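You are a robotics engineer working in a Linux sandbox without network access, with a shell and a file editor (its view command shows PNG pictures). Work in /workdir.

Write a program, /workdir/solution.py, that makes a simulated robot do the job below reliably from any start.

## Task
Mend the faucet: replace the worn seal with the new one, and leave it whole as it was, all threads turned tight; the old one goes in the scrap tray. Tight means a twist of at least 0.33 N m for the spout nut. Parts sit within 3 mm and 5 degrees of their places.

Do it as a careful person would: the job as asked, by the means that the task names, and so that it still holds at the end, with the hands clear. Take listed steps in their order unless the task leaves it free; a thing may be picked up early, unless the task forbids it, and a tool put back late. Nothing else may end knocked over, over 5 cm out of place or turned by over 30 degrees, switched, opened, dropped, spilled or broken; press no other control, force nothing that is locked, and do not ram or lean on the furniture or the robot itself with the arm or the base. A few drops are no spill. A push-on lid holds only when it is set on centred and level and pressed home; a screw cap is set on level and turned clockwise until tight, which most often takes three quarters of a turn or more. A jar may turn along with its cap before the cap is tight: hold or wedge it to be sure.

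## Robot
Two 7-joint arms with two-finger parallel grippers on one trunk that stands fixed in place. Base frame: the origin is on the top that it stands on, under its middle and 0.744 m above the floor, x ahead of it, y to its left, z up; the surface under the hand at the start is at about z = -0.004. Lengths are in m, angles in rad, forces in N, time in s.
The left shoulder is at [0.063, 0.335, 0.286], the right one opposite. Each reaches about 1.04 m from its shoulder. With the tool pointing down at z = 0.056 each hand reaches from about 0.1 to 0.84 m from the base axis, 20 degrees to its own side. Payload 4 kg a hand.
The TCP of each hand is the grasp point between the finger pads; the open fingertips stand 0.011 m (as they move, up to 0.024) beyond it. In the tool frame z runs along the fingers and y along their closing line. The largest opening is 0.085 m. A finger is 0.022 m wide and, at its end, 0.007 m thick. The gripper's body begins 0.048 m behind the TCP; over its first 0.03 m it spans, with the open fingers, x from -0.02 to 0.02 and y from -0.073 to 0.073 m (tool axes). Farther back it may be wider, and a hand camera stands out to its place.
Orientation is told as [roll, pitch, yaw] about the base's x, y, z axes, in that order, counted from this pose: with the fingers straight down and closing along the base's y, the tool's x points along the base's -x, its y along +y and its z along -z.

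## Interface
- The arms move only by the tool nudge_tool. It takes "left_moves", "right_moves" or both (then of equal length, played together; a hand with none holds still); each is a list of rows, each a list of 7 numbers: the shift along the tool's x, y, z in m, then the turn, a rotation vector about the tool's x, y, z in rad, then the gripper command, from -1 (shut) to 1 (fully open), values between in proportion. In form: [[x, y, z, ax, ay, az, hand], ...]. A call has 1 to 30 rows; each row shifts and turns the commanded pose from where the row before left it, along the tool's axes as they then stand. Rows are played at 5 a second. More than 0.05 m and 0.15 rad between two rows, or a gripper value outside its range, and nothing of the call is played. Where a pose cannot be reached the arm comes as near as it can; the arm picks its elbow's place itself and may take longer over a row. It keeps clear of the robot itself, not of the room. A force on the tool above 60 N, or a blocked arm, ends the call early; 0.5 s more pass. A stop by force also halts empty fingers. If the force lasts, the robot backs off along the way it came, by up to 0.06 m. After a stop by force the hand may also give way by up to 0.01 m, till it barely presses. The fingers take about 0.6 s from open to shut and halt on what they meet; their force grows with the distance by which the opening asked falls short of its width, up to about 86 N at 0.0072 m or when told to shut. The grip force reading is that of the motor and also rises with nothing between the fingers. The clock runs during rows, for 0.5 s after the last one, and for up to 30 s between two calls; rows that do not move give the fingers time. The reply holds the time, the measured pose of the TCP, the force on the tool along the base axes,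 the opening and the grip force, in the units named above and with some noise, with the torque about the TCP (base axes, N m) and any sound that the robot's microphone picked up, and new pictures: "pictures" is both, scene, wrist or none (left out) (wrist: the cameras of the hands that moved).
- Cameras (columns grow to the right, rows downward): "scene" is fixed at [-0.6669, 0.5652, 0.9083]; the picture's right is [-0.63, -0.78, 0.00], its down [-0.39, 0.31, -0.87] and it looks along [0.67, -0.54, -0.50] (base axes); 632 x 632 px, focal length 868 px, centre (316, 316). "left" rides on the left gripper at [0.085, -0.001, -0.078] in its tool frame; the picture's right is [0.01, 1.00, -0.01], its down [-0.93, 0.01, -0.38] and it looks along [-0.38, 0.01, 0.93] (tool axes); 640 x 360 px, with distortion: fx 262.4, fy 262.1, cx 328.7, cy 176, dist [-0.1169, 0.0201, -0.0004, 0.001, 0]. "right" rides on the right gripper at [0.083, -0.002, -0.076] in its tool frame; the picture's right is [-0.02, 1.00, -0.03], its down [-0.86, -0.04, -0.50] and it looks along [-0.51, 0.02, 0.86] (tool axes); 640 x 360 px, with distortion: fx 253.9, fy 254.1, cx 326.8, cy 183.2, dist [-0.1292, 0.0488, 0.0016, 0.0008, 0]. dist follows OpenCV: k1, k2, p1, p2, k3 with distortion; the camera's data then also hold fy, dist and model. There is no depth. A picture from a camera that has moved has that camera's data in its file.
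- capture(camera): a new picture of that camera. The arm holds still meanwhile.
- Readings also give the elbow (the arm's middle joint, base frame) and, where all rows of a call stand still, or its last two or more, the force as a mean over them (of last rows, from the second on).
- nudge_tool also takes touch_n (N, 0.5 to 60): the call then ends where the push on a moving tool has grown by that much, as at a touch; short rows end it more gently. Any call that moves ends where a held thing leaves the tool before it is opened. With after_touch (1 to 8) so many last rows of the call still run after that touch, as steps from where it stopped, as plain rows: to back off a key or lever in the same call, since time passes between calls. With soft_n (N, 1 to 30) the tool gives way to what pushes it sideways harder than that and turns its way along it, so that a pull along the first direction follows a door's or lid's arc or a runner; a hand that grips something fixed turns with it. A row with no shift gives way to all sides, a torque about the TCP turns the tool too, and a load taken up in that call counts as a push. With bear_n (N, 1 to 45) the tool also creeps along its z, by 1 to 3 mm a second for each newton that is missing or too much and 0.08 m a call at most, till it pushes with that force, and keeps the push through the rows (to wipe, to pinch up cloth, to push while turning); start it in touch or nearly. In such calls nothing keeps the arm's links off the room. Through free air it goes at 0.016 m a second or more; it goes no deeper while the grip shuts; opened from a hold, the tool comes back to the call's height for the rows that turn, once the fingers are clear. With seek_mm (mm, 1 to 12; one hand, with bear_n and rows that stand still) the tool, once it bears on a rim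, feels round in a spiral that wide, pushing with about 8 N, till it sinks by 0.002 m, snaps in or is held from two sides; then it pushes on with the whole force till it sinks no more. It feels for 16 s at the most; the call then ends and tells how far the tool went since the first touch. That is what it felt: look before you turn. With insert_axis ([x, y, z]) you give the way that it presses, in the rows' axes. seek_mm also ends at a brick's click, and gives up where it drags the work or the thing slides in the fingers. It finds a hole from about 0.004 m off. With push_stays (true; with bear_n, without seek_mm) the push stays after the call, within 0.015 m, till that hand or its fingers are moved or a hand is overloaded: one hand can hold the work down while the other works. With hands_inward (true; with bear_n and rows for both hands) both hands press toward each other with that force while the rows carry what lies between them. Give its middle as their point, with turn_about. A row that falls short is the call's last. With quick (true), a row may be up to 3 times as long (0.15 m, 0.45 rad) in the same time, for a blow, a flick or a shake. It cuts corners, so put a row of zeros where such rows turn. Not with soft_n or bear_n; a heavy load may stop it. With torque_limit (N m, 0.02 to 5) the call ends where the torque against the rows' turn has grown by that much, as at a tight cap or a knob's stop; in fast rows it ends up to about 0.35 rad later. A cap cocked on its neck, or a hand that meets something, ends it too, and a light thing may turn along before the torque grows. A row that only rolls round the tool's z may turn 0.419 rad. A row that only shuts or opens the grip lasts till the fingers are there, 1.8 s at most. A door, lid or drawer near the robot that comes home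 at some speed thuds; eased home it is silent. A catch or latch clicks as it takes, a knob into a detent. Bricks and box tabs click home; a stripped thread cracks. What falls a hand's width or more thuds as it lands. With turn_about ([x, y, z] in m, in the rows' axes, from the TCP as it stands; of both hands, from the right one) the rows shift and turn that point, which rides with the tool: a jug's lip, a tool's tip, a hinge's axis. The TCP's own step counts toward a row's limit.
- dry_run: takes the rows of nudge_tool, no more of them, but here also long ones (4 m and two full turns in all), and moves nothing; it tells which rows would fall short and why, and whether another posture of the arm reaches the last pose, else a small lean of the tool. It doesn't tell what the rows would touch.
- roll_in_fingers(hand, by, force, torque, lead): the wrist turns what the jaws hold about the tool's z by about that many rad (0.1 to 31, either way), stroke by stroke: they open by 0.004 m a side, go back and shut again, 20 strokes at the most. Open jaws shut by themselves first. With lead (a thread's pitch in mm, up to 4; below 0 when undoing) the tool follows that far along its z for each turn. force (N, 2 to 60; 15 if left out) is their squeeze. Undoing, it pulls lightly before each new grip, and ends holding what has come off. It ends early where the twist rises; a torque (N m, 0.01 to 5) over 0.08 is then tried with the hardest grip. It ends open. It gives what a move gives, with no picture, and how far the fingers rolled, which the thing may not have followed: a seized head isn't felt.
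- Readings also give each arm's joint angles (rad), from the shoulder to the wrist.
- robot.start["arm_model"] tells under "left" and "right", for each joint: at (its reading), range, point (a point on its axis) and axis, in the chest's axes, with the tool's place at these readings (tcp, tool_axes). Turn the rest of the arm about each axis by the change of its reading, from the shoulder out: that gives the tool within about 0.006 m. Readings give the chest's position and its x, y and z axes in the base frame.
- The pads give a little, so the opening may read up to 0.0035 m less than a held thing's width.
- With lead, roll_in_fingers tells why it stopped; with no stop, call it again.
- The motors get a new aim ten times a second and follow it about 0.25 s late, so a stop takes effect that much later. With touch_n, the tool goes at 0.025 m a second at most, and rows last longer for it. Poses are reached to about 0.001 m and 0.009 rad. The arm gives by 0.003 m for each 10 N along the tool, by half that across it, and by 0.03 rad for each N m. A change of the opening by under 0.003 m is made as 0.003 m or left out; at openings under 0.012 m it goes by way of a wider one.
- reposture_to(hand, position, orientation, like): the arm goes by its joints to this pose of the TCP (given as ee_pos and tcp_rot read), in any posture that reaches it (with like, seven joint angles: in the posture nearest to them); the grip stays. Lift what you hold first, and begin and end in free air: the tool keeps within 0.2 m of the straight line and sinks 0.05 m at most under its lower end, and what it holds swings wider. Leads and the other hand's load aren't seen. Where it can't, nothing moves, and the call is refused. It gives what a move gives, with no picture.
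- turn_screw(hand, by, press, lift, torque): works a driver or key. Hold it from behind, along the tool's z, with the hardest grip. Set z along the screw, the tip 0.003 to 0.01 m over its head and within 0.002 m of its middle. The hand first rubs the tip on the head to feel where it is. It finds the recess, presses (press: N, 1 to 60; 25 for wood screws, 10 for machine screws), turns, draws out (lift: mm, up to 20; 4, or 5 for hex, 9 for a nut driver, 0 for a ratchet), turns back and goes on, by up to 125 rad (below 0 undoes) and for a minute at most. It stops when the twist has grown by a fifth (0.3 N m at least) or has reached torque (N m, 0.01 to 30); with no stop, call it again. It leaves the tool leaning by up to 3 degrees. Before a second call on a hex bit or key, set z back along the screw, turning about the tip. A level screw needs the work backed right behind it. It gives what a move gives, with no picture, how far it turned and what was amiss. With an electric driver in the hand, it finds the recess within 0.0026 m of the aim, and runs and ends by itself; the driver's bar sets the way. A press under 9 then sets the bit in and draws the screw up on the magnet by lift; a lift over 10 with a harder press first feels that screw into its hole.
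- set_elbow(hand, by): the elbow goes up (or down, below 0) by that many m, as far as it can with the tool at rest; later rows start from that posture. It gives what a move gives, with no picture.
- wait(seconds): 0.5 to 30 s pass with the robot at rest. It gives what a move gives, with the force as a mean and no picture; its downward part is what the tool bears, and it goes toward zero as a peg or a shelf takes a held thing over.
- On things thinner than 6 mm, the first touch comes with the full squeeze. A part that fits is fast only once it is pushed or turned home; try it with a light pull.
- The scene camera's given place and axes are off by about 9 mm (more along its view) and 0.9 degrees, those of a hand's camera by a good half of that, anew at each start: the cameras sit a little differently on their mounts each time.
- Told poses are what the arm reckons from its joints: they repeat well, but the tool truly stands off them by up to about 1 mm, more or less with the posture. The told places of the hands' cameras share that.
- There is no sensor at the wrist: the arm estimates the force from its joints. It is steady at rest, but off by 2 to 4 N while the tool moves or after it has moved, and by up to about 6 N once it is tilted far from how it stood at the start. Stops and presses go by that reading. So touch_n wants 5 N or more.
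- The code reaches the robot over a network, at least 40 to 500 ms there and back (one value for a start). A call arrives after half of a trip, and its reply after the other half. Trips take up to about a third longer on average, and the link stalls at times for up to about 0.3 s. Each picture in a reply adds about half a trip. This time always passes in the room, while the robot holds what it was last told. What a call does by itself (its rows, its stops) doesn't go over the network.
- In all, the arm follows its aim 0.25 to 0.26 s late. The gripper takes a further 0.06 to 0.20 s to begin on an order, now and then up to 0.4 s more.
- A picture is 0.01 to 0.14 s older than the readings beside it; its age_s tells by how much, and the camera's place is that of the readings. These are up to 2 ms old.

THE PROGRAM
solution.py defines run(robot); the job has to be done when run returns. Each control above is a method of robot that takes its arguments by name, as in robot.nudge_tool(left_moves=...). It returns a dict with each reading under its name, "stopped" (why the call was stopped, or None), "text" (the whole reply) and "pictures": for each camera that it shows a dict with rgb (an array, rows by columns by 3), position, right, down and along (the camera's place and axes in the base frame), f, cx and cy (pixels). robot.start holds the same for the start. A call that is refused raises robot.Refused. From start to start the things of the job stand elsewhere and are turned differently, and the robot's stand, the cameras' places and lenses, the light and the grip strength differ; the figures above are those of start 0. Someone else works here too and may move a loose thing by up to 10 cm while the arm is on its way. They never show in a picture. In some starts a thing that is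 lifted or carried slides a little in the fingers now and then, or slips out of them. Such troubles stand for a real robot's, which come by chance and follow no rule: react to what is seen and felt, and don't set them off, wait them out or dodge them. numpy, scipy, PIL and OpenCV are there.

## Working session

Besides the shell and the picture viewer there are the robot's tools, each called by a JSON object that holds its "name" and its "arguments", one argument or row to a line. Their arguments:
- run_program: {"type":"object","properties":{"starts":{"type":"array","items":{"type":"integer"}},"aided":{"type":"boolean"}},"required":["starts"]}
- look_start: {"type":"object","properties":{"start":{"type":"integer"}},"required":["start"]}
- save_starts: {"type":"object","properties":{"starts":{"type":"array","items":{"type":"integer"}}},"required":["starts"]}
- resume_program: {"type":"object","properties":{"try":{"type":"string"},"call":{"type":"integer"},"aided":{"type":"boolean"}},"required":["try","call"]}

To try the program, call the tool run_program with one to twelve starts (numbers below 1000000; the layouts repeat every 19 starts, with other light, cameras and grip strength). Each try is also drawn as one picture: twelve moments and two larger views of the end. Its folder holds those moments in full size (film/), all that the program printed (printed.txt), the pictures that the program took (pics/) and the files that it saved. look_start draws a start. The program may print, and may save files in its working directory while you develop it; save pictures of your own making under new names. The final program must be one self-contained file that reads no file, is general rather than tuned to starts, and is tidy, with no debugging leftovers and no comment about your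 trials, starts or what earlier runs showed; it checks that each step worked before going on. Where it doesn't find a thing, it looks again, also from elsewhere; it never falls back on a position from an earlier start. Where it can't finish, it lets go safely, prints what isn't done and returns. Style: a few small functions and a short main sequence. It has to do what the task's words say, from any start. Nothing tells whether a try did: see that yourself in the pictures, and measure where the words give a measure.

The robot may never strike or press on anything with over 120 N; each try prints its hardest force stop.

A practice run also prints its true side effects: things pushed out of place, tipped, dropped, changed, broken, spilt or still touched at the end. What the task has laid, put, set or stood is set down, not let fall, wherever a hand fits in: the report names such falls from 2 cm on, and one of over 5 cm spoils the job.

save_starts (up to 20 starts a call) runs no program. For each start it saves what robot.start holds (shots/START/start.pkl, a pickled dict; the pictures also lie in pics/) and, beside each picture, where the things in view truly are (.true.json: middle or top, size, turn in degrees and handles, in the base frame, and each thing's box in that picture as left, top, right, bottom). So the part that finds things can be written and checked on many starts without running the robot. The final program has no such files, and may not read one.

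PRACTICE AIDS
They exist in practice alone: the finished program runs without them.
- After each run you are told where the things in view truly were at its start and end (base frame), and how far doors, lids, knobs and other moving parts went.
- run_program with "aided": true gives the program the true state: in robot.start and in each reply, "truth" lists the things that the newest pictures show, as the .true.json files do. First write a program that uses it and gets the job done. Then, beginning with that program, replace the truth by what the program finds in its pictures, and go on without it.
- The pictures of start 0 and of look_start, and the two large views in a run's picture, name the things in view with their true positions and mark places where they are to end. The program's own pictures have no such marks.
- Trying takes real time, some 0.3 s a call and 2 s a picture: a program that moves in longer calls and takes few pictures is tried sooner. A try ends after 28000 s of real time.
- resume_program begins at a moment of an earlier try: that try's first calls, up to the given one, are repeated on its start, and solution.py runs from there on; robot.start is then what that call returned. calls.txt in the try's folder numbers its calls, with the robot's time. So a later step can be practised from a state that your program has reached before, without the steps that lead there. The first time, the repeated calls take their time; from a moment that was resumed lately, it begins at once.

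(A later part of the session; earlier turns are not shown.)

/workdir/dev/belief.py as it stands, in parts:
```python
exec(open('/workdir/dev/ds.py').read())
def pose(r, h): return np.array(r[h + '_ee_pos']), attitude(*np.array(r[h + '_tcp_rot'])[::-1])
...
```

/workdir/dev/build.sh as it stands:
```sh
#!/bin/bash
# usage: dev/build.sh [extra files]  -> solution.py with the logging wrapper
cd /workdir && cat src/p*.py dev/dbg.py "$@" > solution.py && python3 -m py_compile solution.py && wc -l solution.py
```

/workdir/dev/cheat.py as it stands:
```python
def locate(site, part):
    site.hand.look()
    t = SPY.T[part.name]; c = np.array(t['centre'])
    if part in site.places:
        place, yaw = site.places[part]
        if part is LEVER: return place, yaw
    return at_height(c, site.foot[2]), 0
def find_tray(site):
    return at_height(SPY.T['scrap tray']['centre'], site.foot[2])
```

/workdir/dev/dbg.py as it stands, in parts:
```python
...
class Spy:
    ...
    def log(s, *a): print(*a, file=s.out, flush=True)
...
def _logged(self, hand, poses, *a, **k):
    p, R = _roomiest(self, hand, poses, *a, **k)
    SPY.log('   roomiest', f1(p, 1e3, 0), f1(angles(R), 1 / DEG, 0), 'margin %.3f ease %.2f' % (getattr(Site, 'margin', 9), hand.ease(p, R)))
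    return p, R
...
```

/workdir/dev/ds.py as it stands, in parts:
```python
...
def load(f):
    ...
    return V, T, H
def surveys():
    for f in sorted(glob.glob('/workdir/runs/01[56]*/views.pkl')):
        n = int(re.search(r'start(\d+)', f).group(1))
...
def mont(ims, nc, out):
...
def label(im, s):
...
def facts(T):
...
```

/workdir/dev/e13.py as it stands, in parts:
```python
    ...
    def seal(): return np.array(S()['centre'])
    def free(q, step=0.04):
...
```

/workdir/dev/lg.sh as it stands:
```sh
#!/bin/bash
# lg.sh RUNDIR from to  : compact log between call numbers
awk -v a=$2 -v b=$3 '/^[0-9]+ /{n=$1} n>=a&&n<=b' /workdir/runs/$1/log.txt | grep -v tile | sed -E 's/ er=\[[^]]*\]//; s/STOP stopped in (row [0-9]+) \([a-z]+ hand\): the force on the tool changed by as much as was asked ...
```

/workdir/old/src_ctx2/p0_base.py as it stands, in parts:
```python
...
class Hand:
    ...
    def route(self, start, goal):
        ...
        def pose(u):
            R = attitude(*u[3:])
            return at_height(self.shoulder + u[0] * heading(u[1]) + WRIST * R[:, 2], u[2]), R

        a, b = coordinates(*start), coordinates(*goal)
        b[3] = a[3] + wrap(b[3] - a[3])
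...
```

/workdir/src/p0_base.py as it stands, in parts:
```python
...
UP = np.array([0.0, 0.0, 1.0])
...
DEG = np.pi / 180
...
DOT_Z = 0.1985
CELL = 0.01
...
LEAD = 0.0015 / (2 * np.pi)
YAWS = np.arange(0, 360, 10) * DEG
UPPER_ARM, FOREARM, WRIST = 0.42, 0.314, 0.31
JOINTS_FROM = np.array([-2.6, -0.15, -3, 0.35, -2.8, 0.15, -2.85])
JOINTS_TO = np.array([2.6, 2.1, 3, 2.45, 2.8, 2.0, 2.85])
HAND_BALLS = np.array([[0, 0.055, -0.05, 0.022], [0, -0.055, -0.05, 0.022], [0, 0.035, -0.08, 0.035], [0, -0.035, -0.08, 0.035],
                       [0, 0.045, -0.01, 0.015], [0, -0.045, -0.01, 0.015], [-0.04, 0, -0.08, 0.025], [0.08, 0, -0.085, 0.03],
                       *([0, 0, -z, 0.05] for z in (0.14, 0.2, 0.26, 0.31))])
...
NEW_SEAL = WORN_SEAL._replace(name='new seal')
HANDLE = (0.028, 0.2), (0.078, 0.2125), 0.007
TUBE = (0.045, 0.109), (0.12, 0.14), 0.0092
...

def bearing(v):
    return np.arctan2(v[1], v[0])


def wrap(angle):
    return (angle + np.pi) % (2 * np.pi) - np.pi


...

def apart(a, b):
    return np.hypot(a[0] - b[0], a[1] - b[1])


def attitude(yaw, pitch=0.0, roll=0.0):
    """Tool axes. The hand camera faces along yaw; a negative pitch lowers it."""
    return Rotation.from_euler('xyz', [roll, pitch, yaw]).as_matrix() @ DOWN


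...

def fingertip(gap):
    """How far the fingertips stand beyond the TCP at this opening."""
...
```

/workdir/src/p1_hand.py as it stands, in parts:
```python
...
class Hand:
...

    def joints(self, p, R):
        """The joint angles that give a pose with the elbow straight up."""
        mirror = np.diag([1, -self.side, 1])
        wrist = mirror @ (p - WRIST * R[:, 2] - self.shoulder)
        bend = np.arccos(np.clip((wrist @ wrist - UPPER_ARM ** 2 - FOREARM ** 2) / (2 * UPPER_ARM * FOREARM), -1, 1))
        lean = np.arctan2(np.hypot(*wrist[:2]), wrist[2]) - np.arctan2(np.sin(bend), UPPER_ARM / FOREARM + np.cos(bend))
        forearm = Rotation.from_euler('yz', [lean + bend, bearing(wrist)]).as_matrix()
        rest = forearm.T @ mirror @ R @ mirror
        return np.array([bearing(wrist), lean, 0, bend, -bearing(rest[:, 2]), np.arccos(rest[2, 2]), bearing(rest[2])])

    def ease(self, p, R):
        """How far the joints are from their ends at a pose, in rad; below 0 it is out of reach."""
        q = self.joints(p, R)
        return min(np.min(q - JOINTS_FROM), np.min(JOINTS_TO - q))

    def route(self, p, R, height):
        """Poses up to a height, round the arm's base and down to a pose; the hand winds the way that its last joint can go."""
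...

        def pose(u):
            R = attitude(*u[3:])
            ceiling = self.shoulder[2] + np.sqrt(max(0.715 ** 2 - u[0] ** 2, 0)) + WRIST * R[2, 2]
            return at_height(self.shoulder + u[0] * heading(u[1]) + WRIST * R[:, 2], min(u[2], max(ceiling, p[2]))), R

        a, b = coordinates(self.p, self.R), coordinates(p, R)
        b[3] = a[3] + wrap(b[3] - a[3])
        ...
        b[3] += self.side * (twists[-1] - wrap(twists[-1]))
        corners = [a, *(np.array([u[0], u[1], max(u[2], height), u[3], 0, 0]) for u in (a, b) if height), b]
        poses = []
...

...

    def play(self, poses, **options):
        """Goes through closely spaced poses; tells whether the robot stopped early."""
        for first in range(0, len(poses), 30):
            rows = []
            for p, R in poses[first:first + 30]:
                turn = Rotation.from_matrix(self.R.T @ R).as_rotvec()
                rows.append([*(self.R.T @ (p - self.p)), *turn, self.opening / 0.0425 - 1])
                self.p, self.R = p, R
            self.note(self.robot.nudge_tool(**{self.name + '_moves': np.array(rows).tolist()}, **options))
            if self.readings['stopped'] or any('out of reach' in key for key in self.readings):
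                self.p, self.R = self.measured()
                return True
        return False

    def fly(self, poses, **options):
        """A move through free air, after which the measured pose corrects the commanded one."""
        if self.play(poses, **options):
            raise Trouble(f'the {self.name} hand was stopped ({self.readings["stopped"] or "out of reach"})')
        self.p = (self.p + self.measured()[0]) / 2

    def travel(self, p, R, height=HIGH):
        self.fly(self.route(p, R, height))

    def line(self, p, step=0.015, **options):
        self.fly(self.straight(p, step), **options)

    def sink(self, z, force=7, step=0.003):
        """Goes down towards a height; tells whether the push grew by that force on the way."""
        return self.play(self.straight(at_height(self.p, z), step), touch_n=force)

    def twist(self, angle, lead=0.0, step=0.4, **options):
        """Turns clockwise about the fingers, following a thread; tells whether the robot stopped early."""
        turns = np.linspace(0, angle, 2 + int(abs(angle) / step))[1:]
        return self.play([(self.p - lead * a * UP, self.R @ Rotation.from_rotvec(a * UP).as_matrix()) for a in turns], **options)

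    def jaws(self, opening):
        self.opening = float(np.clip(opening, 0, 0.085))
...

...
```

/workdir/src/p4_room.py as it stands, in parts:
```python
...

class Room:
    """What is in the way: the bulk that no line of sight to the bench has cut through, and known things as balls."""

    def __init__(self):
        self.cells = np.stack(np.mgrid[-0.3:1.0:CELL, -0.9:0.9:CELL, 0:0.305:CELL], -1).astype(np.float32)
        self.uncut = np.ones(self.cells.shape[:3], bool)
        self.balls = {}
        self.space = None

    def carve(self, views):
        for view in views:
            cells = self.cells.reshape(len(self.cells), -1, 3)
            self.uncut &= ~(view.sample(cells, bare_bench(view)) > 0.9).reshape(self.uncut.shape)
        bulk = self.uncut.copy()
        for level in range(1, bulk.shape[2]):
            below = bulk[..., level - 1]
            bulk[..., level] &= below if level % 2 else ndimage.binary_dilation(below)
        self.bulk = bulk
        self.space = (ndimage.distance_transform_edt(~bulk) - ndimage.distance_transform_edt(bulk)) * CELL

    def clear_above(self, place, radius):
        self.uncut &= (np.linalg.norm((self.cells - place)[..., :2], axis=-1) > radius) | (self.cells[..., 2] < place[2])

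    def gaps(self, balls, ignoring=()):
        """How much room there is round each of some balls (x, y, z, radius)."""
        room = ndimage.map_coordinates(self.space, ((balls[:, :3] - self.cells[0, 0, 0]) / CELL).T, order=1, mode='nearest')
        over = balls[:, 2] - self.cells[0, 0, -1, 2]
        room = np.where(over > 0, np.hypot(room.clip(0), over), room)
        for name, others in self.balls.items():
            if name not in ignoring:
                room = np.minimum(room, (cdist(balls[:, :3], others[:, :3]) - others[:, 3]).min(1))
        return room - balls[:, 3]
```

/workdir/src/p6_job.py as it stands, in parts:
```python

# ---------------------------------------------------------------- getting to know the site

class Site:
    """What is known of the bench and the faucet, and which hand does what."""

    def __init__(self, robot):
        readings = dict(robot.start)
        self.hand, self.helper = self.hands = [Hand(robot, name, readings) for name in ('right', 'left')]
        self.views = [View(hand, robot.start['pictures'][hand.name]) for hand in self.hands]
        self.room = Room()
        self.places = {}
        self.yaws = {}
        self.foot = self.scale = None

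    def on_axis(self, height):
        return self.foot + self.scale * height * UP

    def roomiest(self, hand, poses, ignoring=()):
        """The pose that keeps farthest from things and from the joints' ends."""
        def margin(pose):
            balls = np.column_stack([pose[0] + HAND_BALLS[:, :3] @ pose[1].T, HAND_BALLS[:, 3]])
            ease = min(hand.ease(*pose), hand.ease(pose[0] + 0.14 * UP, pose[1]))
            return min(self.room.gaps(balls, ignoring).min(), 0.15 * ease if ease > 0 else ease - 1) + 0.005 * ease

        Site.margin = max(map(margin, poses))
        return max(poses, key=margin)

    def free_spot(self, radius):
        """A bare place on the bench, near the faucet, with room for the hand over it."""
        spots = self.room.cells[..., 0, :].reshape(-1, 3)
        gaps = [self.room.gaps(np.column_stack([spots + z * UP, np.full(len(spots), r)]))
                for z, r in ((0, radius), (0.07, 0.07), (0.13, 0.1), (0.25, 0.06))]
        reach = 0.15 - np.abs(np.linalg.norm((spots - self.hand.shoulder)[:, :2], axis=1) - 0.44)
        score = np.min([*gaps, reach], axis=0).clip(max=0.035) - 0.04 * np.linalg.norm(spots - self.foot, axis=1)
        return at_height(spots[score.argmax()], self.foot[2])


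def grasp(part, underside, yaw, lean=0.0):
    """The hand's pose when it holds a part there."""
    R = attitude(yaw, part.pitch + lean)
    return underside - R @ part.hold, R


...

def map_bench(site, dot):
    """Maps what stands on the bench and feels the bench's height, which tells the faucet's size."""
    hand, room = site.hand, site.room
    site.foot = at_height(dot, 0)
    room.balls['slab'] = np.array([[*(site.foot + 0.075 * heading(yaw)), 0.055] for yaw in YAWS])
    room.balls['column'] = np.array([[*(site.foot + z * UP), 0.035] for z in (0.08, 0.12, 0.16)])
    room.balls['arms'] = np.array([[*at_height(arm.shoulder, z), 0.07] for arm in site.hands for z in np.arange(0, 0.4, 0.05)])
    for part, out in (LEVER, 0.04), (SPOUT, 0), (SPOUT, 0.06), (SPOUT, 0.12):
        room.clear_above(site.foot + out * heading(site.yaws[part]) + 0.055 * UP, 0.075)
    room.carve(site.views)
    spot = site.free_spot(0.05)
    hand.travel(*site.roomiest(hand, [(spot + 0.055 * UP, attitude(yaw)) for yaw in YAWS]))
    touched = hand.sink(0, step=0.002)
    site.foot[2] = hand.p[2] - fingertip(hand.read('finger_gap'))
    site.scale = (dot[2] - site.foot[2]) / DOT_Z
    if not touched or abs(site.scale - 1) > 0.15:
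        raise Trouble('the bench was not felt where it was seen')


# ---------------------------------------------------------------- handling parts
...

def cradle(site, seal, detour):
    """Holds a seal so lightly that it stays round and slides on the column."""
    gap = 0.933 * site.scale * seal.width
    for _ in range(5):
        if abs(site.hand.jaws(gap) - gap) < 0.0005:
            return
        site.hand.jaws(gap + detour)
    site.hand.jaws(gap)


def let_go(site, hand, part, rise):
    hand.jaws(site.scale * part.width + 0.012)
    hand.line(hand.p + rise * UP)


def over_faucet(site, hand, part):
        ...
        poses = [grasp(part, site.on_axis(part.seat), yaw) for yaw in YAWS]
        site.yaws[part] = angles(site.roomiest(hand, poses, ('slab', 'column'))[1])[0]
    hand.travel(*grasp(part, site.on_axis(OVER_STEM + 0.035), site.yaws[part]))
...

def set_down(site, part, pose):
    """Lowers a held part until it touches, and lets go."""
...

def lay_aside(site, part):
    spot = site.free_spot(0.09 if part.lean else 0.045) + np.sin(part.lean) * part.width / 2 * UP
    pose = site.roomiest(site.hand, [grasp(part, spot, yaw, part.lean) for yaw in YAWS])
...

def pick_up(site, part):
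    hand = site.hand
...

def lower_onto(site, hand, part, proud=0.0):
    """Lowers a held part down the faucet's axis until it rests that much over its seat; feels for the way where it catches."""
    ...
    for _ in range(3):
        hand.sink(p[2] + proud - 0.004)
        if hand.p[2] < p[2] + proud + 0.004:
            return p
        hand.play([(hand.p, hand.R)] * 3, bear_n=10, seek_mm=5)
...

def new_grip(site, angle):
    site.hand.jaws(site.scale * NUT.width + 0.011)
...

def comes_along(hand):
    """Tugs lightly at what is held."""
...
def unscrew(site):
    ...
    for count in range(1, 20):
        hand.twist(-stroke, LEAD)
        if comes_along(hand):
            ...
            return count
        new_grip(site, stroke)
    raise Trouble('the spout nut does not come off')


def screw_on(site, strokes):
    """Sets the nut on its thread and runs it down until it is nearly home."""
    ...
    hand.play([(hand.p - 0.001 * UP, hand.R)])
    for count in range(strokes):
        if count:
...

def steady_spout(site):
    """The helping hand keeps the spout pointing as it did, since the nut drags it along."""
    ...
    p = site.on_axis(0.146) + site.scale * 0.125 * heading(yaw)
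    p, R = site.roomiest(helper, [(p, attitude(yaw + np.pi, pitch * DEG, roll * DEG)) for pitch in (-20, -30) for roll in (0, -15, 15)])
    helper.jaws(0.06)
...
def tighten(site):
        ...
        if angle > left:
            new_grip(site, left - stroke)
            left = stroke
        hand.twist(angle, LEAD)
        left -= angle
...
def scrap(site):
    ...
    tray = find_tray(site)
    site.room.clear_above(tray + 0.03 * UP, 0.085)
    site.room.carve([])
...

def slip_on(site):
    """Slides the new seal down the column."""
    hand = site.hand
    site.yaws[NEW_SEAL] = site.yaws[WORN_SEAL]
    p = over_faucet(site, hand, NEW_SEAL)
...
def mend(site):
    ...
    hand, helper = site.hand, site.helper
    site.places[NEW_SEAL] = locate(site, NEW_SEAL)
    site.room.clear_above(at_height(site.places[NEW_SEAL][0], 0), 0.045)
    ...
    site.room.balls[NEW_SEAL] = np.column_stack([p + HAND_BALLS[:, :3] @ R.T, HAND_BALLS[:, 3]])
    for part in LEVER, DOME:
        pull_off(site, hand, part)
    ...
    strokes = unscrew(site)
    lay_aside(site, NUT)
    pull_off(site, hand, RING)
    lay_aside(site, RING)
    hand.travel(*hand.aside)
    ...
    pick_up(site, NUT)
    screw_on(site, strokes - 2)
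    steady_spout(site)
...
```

View /workdir/v/a.png

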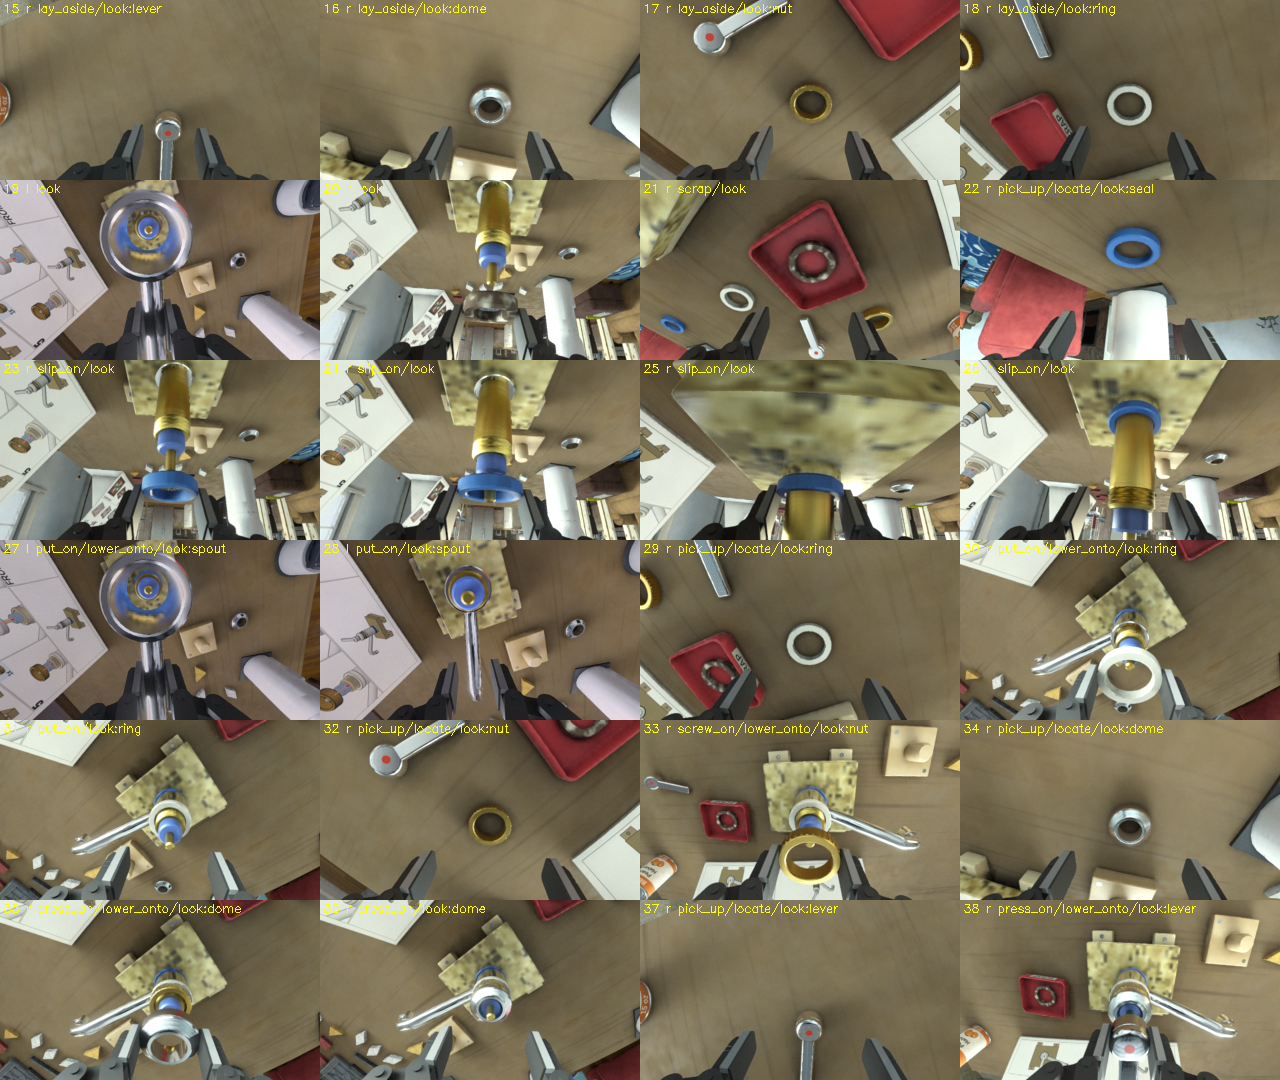

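```bash
cd /workdir
python3 - <<'EOF'
s = open('/workdir/src/p1_hand.py').read()
old = s[s.index("            ceiling = "):s.index("        a, b = coordinates(self.p")]
s = s.replace(old, "            return at_height(self.shoulder + u[0] * heading(u[1]) + WRIST * R[:, 2], u[2]), R\n\n")
s = s.replace("np.array([u[0], u[1], max(u[2], height)", "np.array([min(u[0], 0.59), u[1], max(u[2], height)")
old = s[s.index("    def play("):s.index("    def travel(")]
s = s.replace(old, '''    def play(self, poses, **options):
        """Goes through closely spaced poses; gives the reason if the robot stopped early."""
        for first in range(0, len(poses), 30):
            rows = []
            for p, R in poses[first:first + 30]:
                row = np.round([*(self.R.T @ (p - self.p)), *turn_between(self.R, R), self.opening / 0.0425 - 1], 4)
                self.p, self.R = self.p + self.R @ row[:3], turned(self.R, row[3:6])
                rows.append(row.tolist())
            self.note(self.robot.nudge_tool(**{self.name + '_moves': rows}, **options))
            stop = self.readings['stopped'] or next((key for key in self.readings if 'out of reach' in key), None)
            if stop:
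                p, R = self.measured()
                self.p, self.R = (at_height(self.p, p[2]), self.R) if "row's line" in stop else (p, R)
                return stop
        return None

    def fly(self, poses, **options):
        """A move through free air, after which the measured pose corrects the commanded one."""
        if stop := self.play(poses, **options):
            raise Trouble(stop)
        p, R = self.measured()
        self.p, self.R = self.p + 0.3 * (p - self.p), turned(self.R, 0.1 * turn_between(self.R, R))

''')
old = s[s.index("    def sink("):s.index("    def jaws(")]
s = s.replace(old, '''    def sink(self, z, force=7, step=0.003):
        """Goes down towards a height, until the push has grown by that force."""
        return self.play(self.straight(at_height(self.p, z), step), touch_n=force)

    def helix(self, angle, p):
        """Poses that turn clockwise about the fingers on the way to a place."""
        shares = np.linspace(0, 1, 2 + int(abs(angle) / 0.4))[1:]
        return [(self.p + share * (p - self.p), turned(self.R, share * angle * UP)) for share in shares]

''')
open('/workdir/src/p1_hand.py', 'w').write(s)
s = open('/workdir/src/p0_base.py').read()
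s = s.replace('''def fingertip(gap):''', '''def turned(R, turn):
    return R @ Rotation.from_rotvec(turn).as_matrix()


def turn_between(R, S):
    return Rotation.from_matrix(R.T @ S).as_rotvec()


def balls_at(centres, radii):
    return np.column_stack([centres, np.broadcast_to(radii, len(centres))])


def hand_balls(p, R):
    return balls_at(p + HAND_BALLS[:, :3] @ R.T, HAND_BALLS[:, 3])


def fingertip(gap):''')
open('/workdir/src/p0_base.py', 'w').write(s)
s = open('/workdir/dev/ds.py').read()
s = s.replace("def surveys():\n    for f in sorted(glob.glob('/workdir/runs/01[56]*/views.pkl')):", "def surveys(*pats):\n    for f in sorted(sum((glob.glob(f'/workdir/runs/{p}*/views.pkl') for p in pats or ['01[56]']), [])):")
s += '''
def runs(*pats):
    """full runs: number, views, start truth, hands (calibrated), state"""
    for f in sorted(sum((glob.glob(f'/workdir/runs/{p}*/calls.pkl') for p in pats), [])):
        V, T, H = load(f.replace('calls.pkl', 'views.pkl')); st = pickle.load(open(f, 'rb'))['state']
        for n in H: H[n].mount = st['mounts'][n]; H[n].bench = st['bench'][n]
        yield int(re.search(r'start(\\d+)', f).group(1)), V, T, H, st
'''
open('/workdir/dev/ds.py', 'w').write(s)
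EOF
cat > dev/t1.py <<'EOF'
exec(open('/workdir/dev/ds.py').read())
ims = []
for n, V, T, H in surveys('01[56]', '024'):
    V = V[:14]
    for h in H.values(): h.bench = bench_colour([v for v in V[:8] if v.hand is h])
    g = level_grid(np.array([0.3, 0, 0]), 0.62, 0.005)
    S = np.array([v.sample(g, bare_bench(v)) for v in V])
    C = np.array([v.sample(g) for v in V])
    bare, seen = (S > 0.9).sum(0), np.isfinite(S).sum(0)
    im = np.nan_to_num(np.nanmedian(C, 0))
    ok = (bare >= 3) & (bare >= 0.4 * seen)
    im[ok] = im[ok] * 0.6 + [0, 100, 0]
    im[~ok & (bare >= 1)] = im[~ok & (bare >= 1)] * 0.6 + [0, 0, 110]
    ims.append(label(im[::-1, ::-1][20:220], n))
mont(ims, 5, '/workdir/v/a.png')
EOF
python3 dev/t1.py 2>/dev/null
```

```text
(no output)
```

View /workdir/v/a.png

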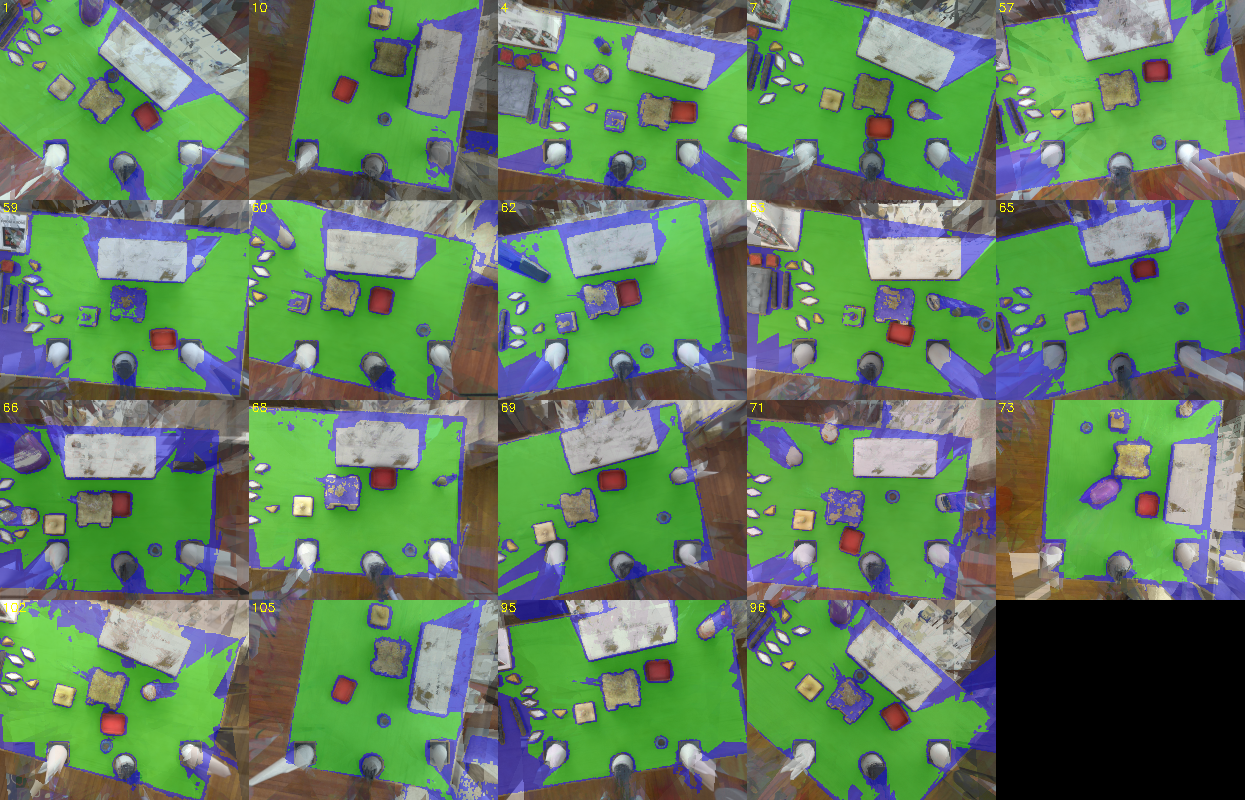

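```bash
cd /workdir && python3 - <<'EOF'
def sub(path, a, b, new):
    s = open(path).read()
    i = s.index(a); j = s.index(b, i) if b else len(s)
    open(path, 'w').write(s[:i] + new + s[j:])
sub('src/p0_base.py', 'def bearing', 'def wrap', '''def bearing(v):
    return np.arctan2(v[..., 1], v[..., 0])


''')
sub('src/p0_base.py', 'def apart', 'def attitude', '''def apart(a, b):
    """The level distance between places."""
    return np.linalg.norm((a - b)[..., :2], axis=-1)


''')
sub('src/p0_base.py', 'def balls_at', 'def fingertip', '')
sub('src/p1_hand.py', '    def joints', '    def route', '''    def joints(self, p, R):
        """The joint angles that give a pose with the elbow straight up."""
        mirror = np.diag([1, -self.side, 1])
        wrist = (p - WRIST * R[:, 2] - self.shoulder) @ mirror
        bend = np.arccos(np.clip(((wrist ** 2).sum(-1) - UPPER_ARM ** 2 - FOREARM ** 2) / (2 * UPPER_ARM * FOREARM), -1, 1))
        lean = np.arctan2(apart(wrist, 0), wrist[..., 2]) - np.arctan2(np.sin(bend), UPPER_ARM / FOREARM + np.cos(bend))
        rest = mirror @ R.T @ mirror @ Rotation.from_euler('yz', np.transpose([lean + bend, bearing(wrist)])).as_matrix()
        return np.transpose([bearing(wrist), lean, 0 * lean, bend, -bearing(rest[..., 2, :]), np.arccos(rest[..., 2, 2]), bearing(rest[..., 2])])

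    def ease(self, p, R):
        """How far the joints are from their ends at a pose, in rad; below 0 it is out of reach."""
        q = self.joints(p, R)
        return np.minimum(q - JOINTS_FROM, JOINTS_TO - q).min(-1)

''')
sub('src/p1_hand.py', '    def sink', '    def helix', '''    def sink(self, z, force=7, step=0.003):
        """Goes down towards a height until the push has grown by that force; gives how far over it the hand came to rest."""
        stop = self.play(self.straight(at_height(self.p, z), step), touch_n=force)
        short = self.measured()[0][2] - z
        if not stop and short > 0.0015:
            self.play([(self.p + short * UP, self.R)])
        return short

''')
sub('src/p4_room.py', 'class Room', None, '''class Room:
    """What is in the way: the bulk that no line of sight to the bench has cut through, and known things as balls."""

    def __init__(self, views):
        self.cells = np.stack(np.mgrid[-0.3:1.0:CELL, -0.9:0.9:CELL, 0:0.305:CELL], -1)
        self.bulk = np.ones(self.cells.shape[:3], bool)
        self.balls = {}
        floors = []
        for view in views:
            bare = view.sample(self.cells.reshape(len(self.cells), -1, 3), bare_bench(view)).reshape(self.bulk.shape)
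            self.bulk &= ~(bare > 0.9)
            floors.append(bare[..., 0])
        for level in range(1, self.bulk.shape[2]):
            below = self.bulk[..., level - 1]
            self.bulk[..., level] &= below if level % 2 else ndimage.binary_dilation(below)
        agreed = (np.array(floors) > 0.9).sum(0) >= np.maximum(3, 0.4 * np.isfinite(floors).sum(0))
        self.bare = ndimage.distance_transform_edt(agreed) * CELL
        self.mark(self.bulk, True)

    def mark(self, cells, solid):
        self.bulk[cells] = solid
        self.space = (ndimage.distance_transform_edt(~self.bulk) - ndimage.distance_transform_edt(self.bulk)) * CELL

    def clear_above(self, place, radius):
        self.mark((apart(self.cells, place) < radius) & (self.cells[..., 2] > place[2]), False)

    def gaps(self, points, ignoring=()):
        """How much room there is round each point."""
        flat = points.reshape(-1, 3)
        room = ndimage.map_coordinates(self.space, ((flat - self.cells[0, 0, 0]) / CELL).T, order=1, mode='nearest')
        over = flat[:, 2] - self.cells[0, 0, -1, 2]
        room = np.where(over > 0, np.hypot(room.clip(0), over), room)
        for name, (centres, radii) in self.balls.items():
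            if name not in ignoring:
                room = np.minimum(room, (cdist(flat, centres) - radii).min(1))
        return room.reshape(points.shape[:-1])
''')
J = 'src/p6_job.py'
sub(J, 'class Site', 'def grasp', '''class Site:
    """What is known of the bench and the faucet, and which hand does what."""

    def __init__(self, robot):
        readings = dict(robot.start)
        self.hand, self.helper = self.hands = [Hand(robot, name, readings) for name in ('right', 'left')]
        self.views = [View(hand, robot.start['pictures'][hand.name]) for hand in self.hands]
        self.places = {}
        self.yaws = {}
        self.room = self.foot = self.scale = None

    def on_axis(self, height):
        return self.foot + self.scale * height * UP

    def margin(self, hand, p, R, ignoring=()):
        """How far a hand keeps from things and from its joints' ends at one or many places."""
        ease = np.minimum(hand.ease(p, R), hand.ease(p + 0.14 * UP, R))
        gap = (self.room.gaps(p[..., None, :] + HAND_BALLS[:, :3] @ R.T, ignoring) - HAND_BALLS[:, 3]).min(-1)
        return np.minimum(gap, np.where(ease > 0, 0.15 * ease, ease - 1)) + 0.005 * ease

    def roomiest(self, hand, poses, ignoring=()):
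        return max(poses, key=lambda pose: self.margin(hand, *pose, ignoring))

    def access(self, hand, part, places):
        """The margin of the best grasp of a part at one or many places."""
        return np.max([self.margin(hand, *grasp(part, places, yaw, part.lean), [part.name]) for yaw in YAWS], axis=0)

    def free_spot(self, radius, *uses):
        """A bare place on the bench, near the faucet, where each of some hands can hold its part."""
        bare = self.room.bare > radius
        spots = self.room.cells[bare, 0] + self.foot[2] * UP
        if not len(spots):
            raise Trouble('no bare place was found on the bench')
        margins = [self.room.bare[bare] - radius, self.room.gaps(spots) - radius, *(self.access(*use, spots) for use in uses)]
        return spots[(np.min(margins, axis=0).clip(max=0.035) - 0.04 * apart(spots, self.foot)).argmax()]


''')
sub(J, 'def map_bench', '# ------', '''def map_bench(site, dot):
    """Maps what stands on the bench and feels the bench's height, which tells the faucet's size."""
    hand = site.hand
    room = site.room = Room(site.views)
    site.foot = at_height(dot, 0)
    for part, out in (LEVER, 0.04), (SPOUT, 0), (SPOUT, 0.06), (SPOUT, 0.12):
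        room.clear_above(site.foot + out * heading(site.yaws[part]) + 0.045 * UP, 0.075)
    room.mark((np.abs((room.cells - site.foot) @ attitude(site.yaws[LEVER])) < SLAB).all(-1), True)
    room.balls['column'] = [site.foot + z * UP for z in (0.08, 0.12, 0.16)], 0.035
    room.balls['arms'] = [at_height(arm.shoulder, z) for arm in site.hands for z in np.arange(0, 0.4, 0.05)], 0.07
    spot = site.free_spot(0.04, (hand, RING))
    hand.travel(*site.roomiest(hand, [(spot + 0.055 * UP, attitude(yaw)) for yaw in YAWS]))
    site.foot[2] = hand.sink(0, step=0.002) - fingertip(hand.read('finger_gap'))
    site.scale = (dot[2] - site.foot[2]) / DOT_Z
    if abs(site.foot[2]) > 0.02:
        raise Trouble('the bench was not felt where it was seen')


''')
sub(J, 'def cradle', 'def let_go', '''def cradle(site, seal, detour):
    """Holds a seal so lightly that it stays round and slides on the column."""
    asked = gap = 0.933 * site.scale * seal.width
    for _ in range(5):
        miss = site.hand.jaws(asked) - gap
        if abs(miss) < 0.0005:
            return
        asked -= 0.6 * miss
        site.hand.jaws(gap + detour)
    site.hand.jaws(asked)


''')
sub(J, 'def set_down', 'def lower_onto', '''def lay_aside(site, hand, part, *later):
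    """Sets a held part down on a bare place of the bench; it is let go only once the bench bears it."""
    for _ in range(3):
        spot = site.free_spot(0.07 if part.lean else 0.04, (hand, part), *later) + np.sin(part.lean) * part.width / 2 * UP
        p, R = site.roomiest(hand, [grasp(part, spot, yaw, part.lean) for yaw in YAWS])
        hand.travel(p + 0.035 * UP, R)
        if 0.002 < hand.sink(p[2] - 0.007) < 0.018:
            let_go(site, hand, part, 0.06)
            hand.look()
            return note_place(site, part, spot, angles(R)[0])
        site.room.bare[apart(site.room.cells[..., 0, :], spot) < 0.06] = 0
    raise Trouble(f'no place was found for the {part.name}')


def note_place(site, part, place, yaw):
    site.places[part.name] = place, yaw
    site.room.balls[part.name] = [place, place + (0.05 if part.lean else 0) * heading(yaw)], 0.03


def pick_up(site, hand, part):
    hand.jaws(0.085)
    for _ in range(4):
        place, yaw = site.places[part.name]
        p, R = site.roomiest(hand, [grasp(part, place, yaw, part.lean) for yaw in ([yaw] if part.lean else YAWS)], [part.name])
        hand.travel(p + 0.06 * UP, R)
        note_place(site, part, *locate(site, hand, part))
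        shift = site.places[part.name][0] - place
        if np.linalg.norm(shift) < 0.008:
            break
    straddle(site, hand, part, p + shift)
    grip(site, hand, part)
    del site.room.balls[part.name]
    hand.line(hand.p + 0.04 * UP)


''')
s = open(J).read()
s = s.replace("('slab', 'column')", "['column']")
s = s.replace('''        hand.sink(p[2] + proud - 0.004)
        if hand.p[2] < p[2] + proud + 0.004:
''', '''        if hand.sink(p[2] + proud - 0.005) < 0.009:
''')
s = s.replace("lay_aside(site, part)\n", "lay_aside(site, hand, part)\n").replace("lay_aside(site, NUT)", "lay_aside(site, hand, NUT)").replace("lay_aside(site, RING)", "lay_aside(site, hand, RING)")
for n in 'NEW_SEAL', 'RING', 'NUT': s = s.replace(f"pick_up(site, {n})", f"pick_up(site, hand, {n})")
s = s.replace("        pick_up(site, part)", "        pick_up(site, hand, part)").replace("screw_on(site, strokes - 2)", "screw_on(site, strokes)")
s = s.replace("hand.twist(-stroke, LEAD)", "turn_nut(hand, -stroke)").replace("        new_grip(site, stroke)\n", "        new_grip(site, stroke, count * stroke * LEAD)\n")
s = s.replace("new_grip(site, left - stroke)", "new_grip(site, left - stroke, 0.001)").replace("hand.twist(angle, LEAD)", "turn_nut(hand, angle)")
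open(J, 'w').write(s)
sub(J, 'def new_grip', 'def comes_along', '''def turn_nut(hand, angle):
    if stop := hand.play(hand.helix(angle, hand.p - angle * LEAD * UP)):
        raise Trouble(stop)


def new_grip(site, angle, rise):
    """Lets go of the nut, which has risen that far from its seat, and takes it again with the hand turned."""
    hand = site.hand
    hand.jaws(site.scale * NUT.width + 0.011)
    hand.fly(hand.helix(angle, grasp(NUT, site.on_axis(NUT.seat) + rise * UP, 0)[0]))
    grip(site, hand, NUT)


''')
sub(J, '    for count in range(strokes):', 'def steady_spout', '''    for left in range(strokes - 1, 1, -1):
        turn_nut(hand, stroke)
        new_grip(site, -stroke if left > 2 else first - short_stroke(site)[1], left * stroke * LEAD)


''')
sub(J, '    site.room.clear_above(tray', 'def slip_on', '''    site.room.clear_above(tray + 0.025 * UP, 0.055)
    poses = [grasp(WORN_SEAL, tray + (0.003 + 0.027 * np.sin(lean)) * UP, yaw, lean) for yaw in YAWS for lean in (12 * DEG, 24 * DEG)]
    p, R = site.roomiest(hand, poses)
    hand.travel(p + 0.12 * UP, R)
    hand.look()
    p = p + find_tray(site) - tray
    hand.line(p + 0.12 * UP)
    hand.line(p + 0.04 * UP)
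    hand.sink(p[2] - 0.004)
    let_go(site, hand, WORN_SEAL, 0.06)
    hand.look()


def lay_out_seal(site):
    """Moves the new seal into the open unless the tilted hand can get at it, and keeps that hand's room free."""
    place, _ = site.places[NEW_SEAL.name]
    site.room.clear_above(place - 0.02 * UP, 0.04)
    hand, seal = max(((hand, seal) for hand in site.hands for seal in SEAL_HOLDS), key=lambda use: site.access(*use, place))
    if site.access(site.hand, NEW_SEAL, place) < min(0.004, site.access(hand, seal, place)):
        site.hand.travel(*site.hand.aside)
        pick_up(site, hand, seal)
        lay_aside(site, hand, seal, (site.hand, NEW_SEAL))
        hand.travel(*hand.aside)
    p, R = site.roomiest(site.hand, [grasp(NEW_SEAL, site.places[NEW_SEAL.name][0], yaw) for yaw in YAWS], [NEW_SEAL.name])
    site.room.balls[NEW_SEAL.name] = p + HAND_BALLS[:, :3] @ R.T, HAND_BALLS[:, 3]


''')
sub(J, '    site.places[NEW_SEAL] = locate', '    for part in LEVER, DOME', '''    note_place(site, NEW_SEAL, *locate(site, hand, NEW_SEAL))
    lay_out_seal(site)
''')
s = open('src/p0_base.py').read()
s = s.replace("HANDLE =", "SEAL_HOLDS = [NEW_SEAL._replace(pitch=share * NEW_SEAL.pitch, hold=(share * 0.0098, 0, 0.0232)) for share in (0.5, 0, -0.5)]\nSLAB = (0.078, 0.078, 0.045)\nHANDLE =")
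open('src/p0_base.py', 'w').write(s)
s = open('dev/dbg.py').read()
s = s.replace("getattr(Site, 'margin', 9)", "self.margin(hand, p, R, *a)")
open('dev/dbg.py', 'w').write(s)
EOF
cat > dev/cheat.py <<'EOF'
def locate(site, hand, part):
    hand.look()
    t = SPY.T[part.name]; c = np.array(t['centre'])
    if part is LEVER:
        place, yaw = site.places[part.name]
        new = (t['yaw'] + 90) * DEG
        found = at_height(c - 0.042 * site.scale * heading(new), place[2])
        return (found, new) if apart(found, place) > 0.005 else (place, yaw)
    return at_height(c, site.foot[2]), 0
def find_tray(site):
    return at_height(SPY.T['scrap tray']['centre'], site.foot[2])
EOF
cat > dev/t2.py <<'EOF'
exec(open('/workdir/dev/ds.py').read())
import time
ims = []
for n, V, T, H in surveys('01[56]', '024'):
    V = V[:14]
    for h in H.values(): h.bench = bench_colour([v for v in V[:8] if v.hand is h])
    dot, z0, s = facts(T)
    site = Site.__new__(Site); site.views = V; site.places = {}; site.hands = list(H.values())
    site.yaws = {LEVER: (T['faucet lever']['yaw'] + 90) * DEG, SPOUT: T['spout']['yaw'] * DEG}
    site.helper, site.hand = sorted(site.hands, key=lambda hand: abs(wrap(bearing(hand.shoulder - dot) - site.yaws[SPOUT])))
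    out = []
    for h in site.hands:
        h.travel = lambda p, R, h=h: out.append('%s%.0f' % (h.name[0], 1e3 * site.margin(h, p - 0.035 * UP, R, ['new seal']))) if p[2] < 0.3 else 0
        h.sink = lambda z, **k: 0.007 if z else 0.011 + z0
        h.look = h.jaws = h.line = lambda *a, **k: 0
    straddle = grip = lambda *a: 0
    locate = lambda site, hand, part: site.places[part.name]
    t = time.time()
    map_bench(site, dot)
    note_place(site, NEW_SEAL, at_height(T['new seal']['centre'], z0), 0)
    lay_out_seal(site)
    out.append('| seal %.0f |' % (1e3 * site.access(site.hand, NEW_SEAL, site.places['new seal'][0])))
    for part in LEVER, DOME, NUT, RING: lay_aside(site, site.hand, part)
    print(n, *out, '| then', *('%.0f' % (1e3 * site.access(site.hand, part, site.places[part.name][0])) for part in (NEW_SEAL, RING, NUT, DOME)), 't %.1f' % (time.time() - t))
    g = level_grid(np.array([0.3, 0, 0]), 0.62, 0.005)
    im = np.nan_to_num(np.nanmedian([v.sample(g) for v in V], 0))
    for k, (name, (p, yaw)) in enumerate(site.places.items()):
        im[apart(g, p) < 0.025] = [(0, 0, 255), (255, 0, 255), (0, 255, 255), (255, 255, 0), (255, 255, 255)][k]
        if k == 1: im[apart(g, p + 0.06 * heading(yaw)) < 0.015] = 255, 0, 255
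    ims.append(label(im[::-1, ::-1][20:220], n))
mont(ims, 5, '/workdir/v/a.png')
EOF
python3 dev/t2.py 2>&1 | grep -v -i -e warn -e nanmedian
```

```text
1 r34 r13 r39 | seal 40 | r53 r28 r19 r25 | then 39 25 19 27 t 7.1
10 l45 | seal 72 | l94 l47 l56 l54 | then 72 54 56 47 t 5.6
4 r37 l-11 l29 | seal 32 | r40 r36 r21 r20 | then 32 10 21 36 t 5.3
7 r33 r13 r51 | seal 39 | r52 r42 r35 r23 | then 39 23 35 40 t 6.3
57 r31 | seal 41 | r54 r36 r43 r35 | then 41 30 43 36 t 5.0
59 r38 | seal 23 | r51 r38 r34 r22 | then 23 22 34 28 t 4.9
60 r37 | seal 36 | r45 r35 r36 r54 | then 36 54 36 35 t 4.9
62 r35 | seal 26 | r39 r31 r38 r41 | then 26 41 38 31 t 4.3
63 r47 | seal 47 | r55 r35 r53 r35 | then 47 35 53 35 t 4.3
65 r24 | seal 81 | r69 r38 r31 r32 | then 81 32 31 38 t 5.4
66 r43 | seal 33 | r51 r43 r31 r28 | then 33 28 31 43 t 3.3
68 r46 | seal 26 | r37 r29 r25 r31 | then 26 31 25 26 t 5.2
69 r45 | seal 73 | r38 r43 r34 r23 | then 73 21 34 38 t 4.9
71 r33 | seal 54 | r50 r23 r15 r15 | then 54 15 15 23 t 3.9
73 l49 | seal 54 | l46 l38 l41 l39 | then 54 39 41 38 t 5.1
102 r43 r30 r38 | seal 34 | r34 r36 r22 r15 | then 34 15 22 36 t 5.4
105 l50 | seal 74 | l93 l43 l55 l54 | then 74 54 55 43 t 5.6
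95 r35 | seal 41 | r44 r40 r38 r34 | then 41 34 38 40 t 5.1
96 r31 r11 r35 | seal 38 | r48 r33 r18 r5 | then 38 5 18 32 t 6.2
```

View /workdir/v/a.png

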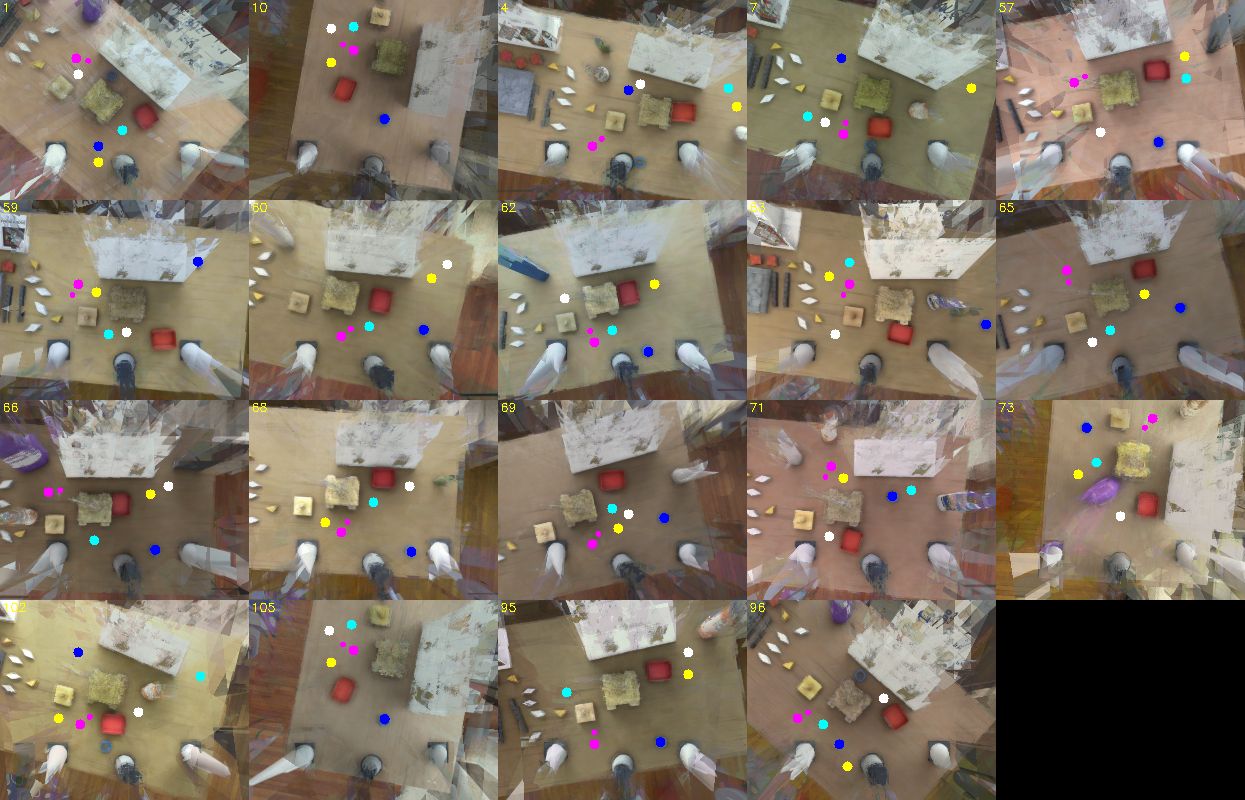

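```bash
cd /workdir && wc -l src/*.py && cat > dev/t3.py <<'EOF'
exec(open('/workdir/dev/ds.py').read())
ims = []
for n, V, T, H in surveys('015_start4', '015_start7'):
    for i in 1, 5, 7:
        v = V[i]; im = v.rgb.astype(np.uint8).copy()
        for k, col in (0.0, (255, 0, 0)), (0.2, (0, 255, 0)), (0.4, (255, 255, 0)):
            for z in np.arange(0.1, 0.5, 0.05):
                px = v.project(np.array([-k * (z - 0.1), 0, z]))
                cv2.circle(im, tuple(int(x) for x in px), 3, col, -1)
        ims.append(cv2.resize(im, None, fx=0.66, fy=0.66, interpolation=cv2.INTER_AREA))
mont(ims, 3, '/workdir/v/a.png')
EOF
python3 dev/t3.py
```

```text
   90 src/p0_base.py
  121 src/p1_hand.py
   46 src/p2_view.py
   91 src/p3_find.py
   61 src/p4_room.py
  424 src/p6_job.py
  833 total
```

View /workdir/v/a.png

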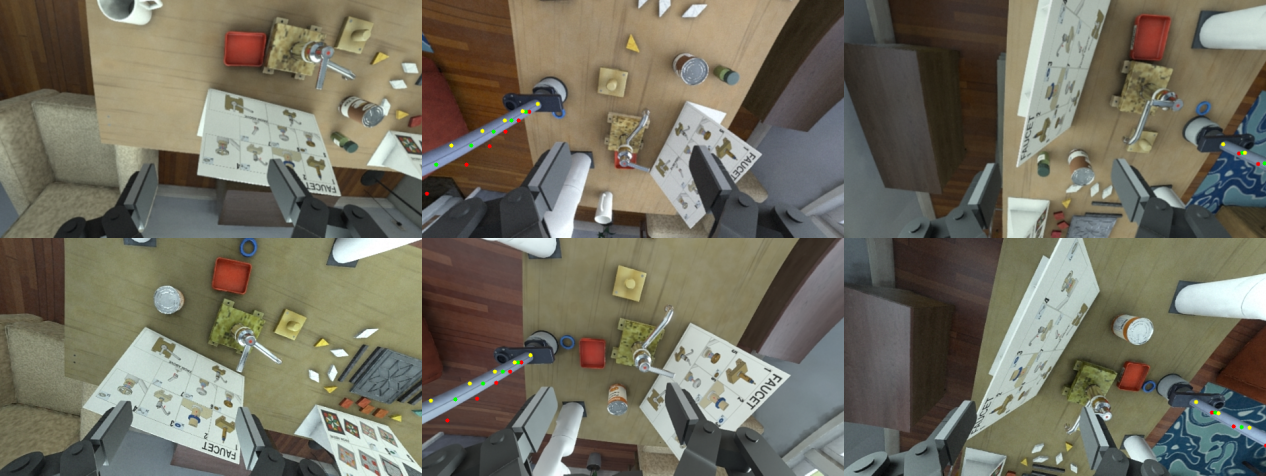

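```bash
cd /workdir && cat > dev/ed.py <<'EOF'
def sub(path, a, b, new):
    s = open(path).read()
    i = s.index(a); j = s.index(b, i) if b else len(s)
    open(path, 'w').write(s[:i] + new + s[j:])
def rep(path, old, new, n=1):
    s = open(path).read()
    assert old in s, old
    open(path, 'w').write(s.replace(old, new) if n == 0 else s.replace(old, new, n))
B, HD, VW, F, RM, FP, J = ('/workdir/src/' + n for n in ('p0_base.py', 'p1_hand.py', 'p2_view.py', 'p3_find.py', 'p4_room.py', 'p5_parts.py', 'p6_job.py'))
EOF
python3 - <<'EOF'
exec(open('/workdir/dev/ed.py').read())
rep(J, """    room.balls['column'] = [site.foot + z * UP for z in (0.08, 0.12, 0.16)], 0.035
""", """    room.balls['faucet'] = [site.foot + out * heading(site.yaws[SPOUT]) + z * UP for out, z in FAUCET_BALLS], 0.035
""")
rep(J, "['column']", "['faucet']", 0)
rep(J, "for roll in (0, -15, 15)])", "for roll in (0, -15, 15)], ['faucet'])")
rep(B, "SLAB =", "FAUCET_BALLS = (0, 0.08), (0, 0.13), (0, 0.18), (0.06, 0.11), (0.11, 0.125), (0.15, 0.12)\nSLAB =")
EOF
dev/build.sh dev/cheat.py
```

```text
927 solution.py
```

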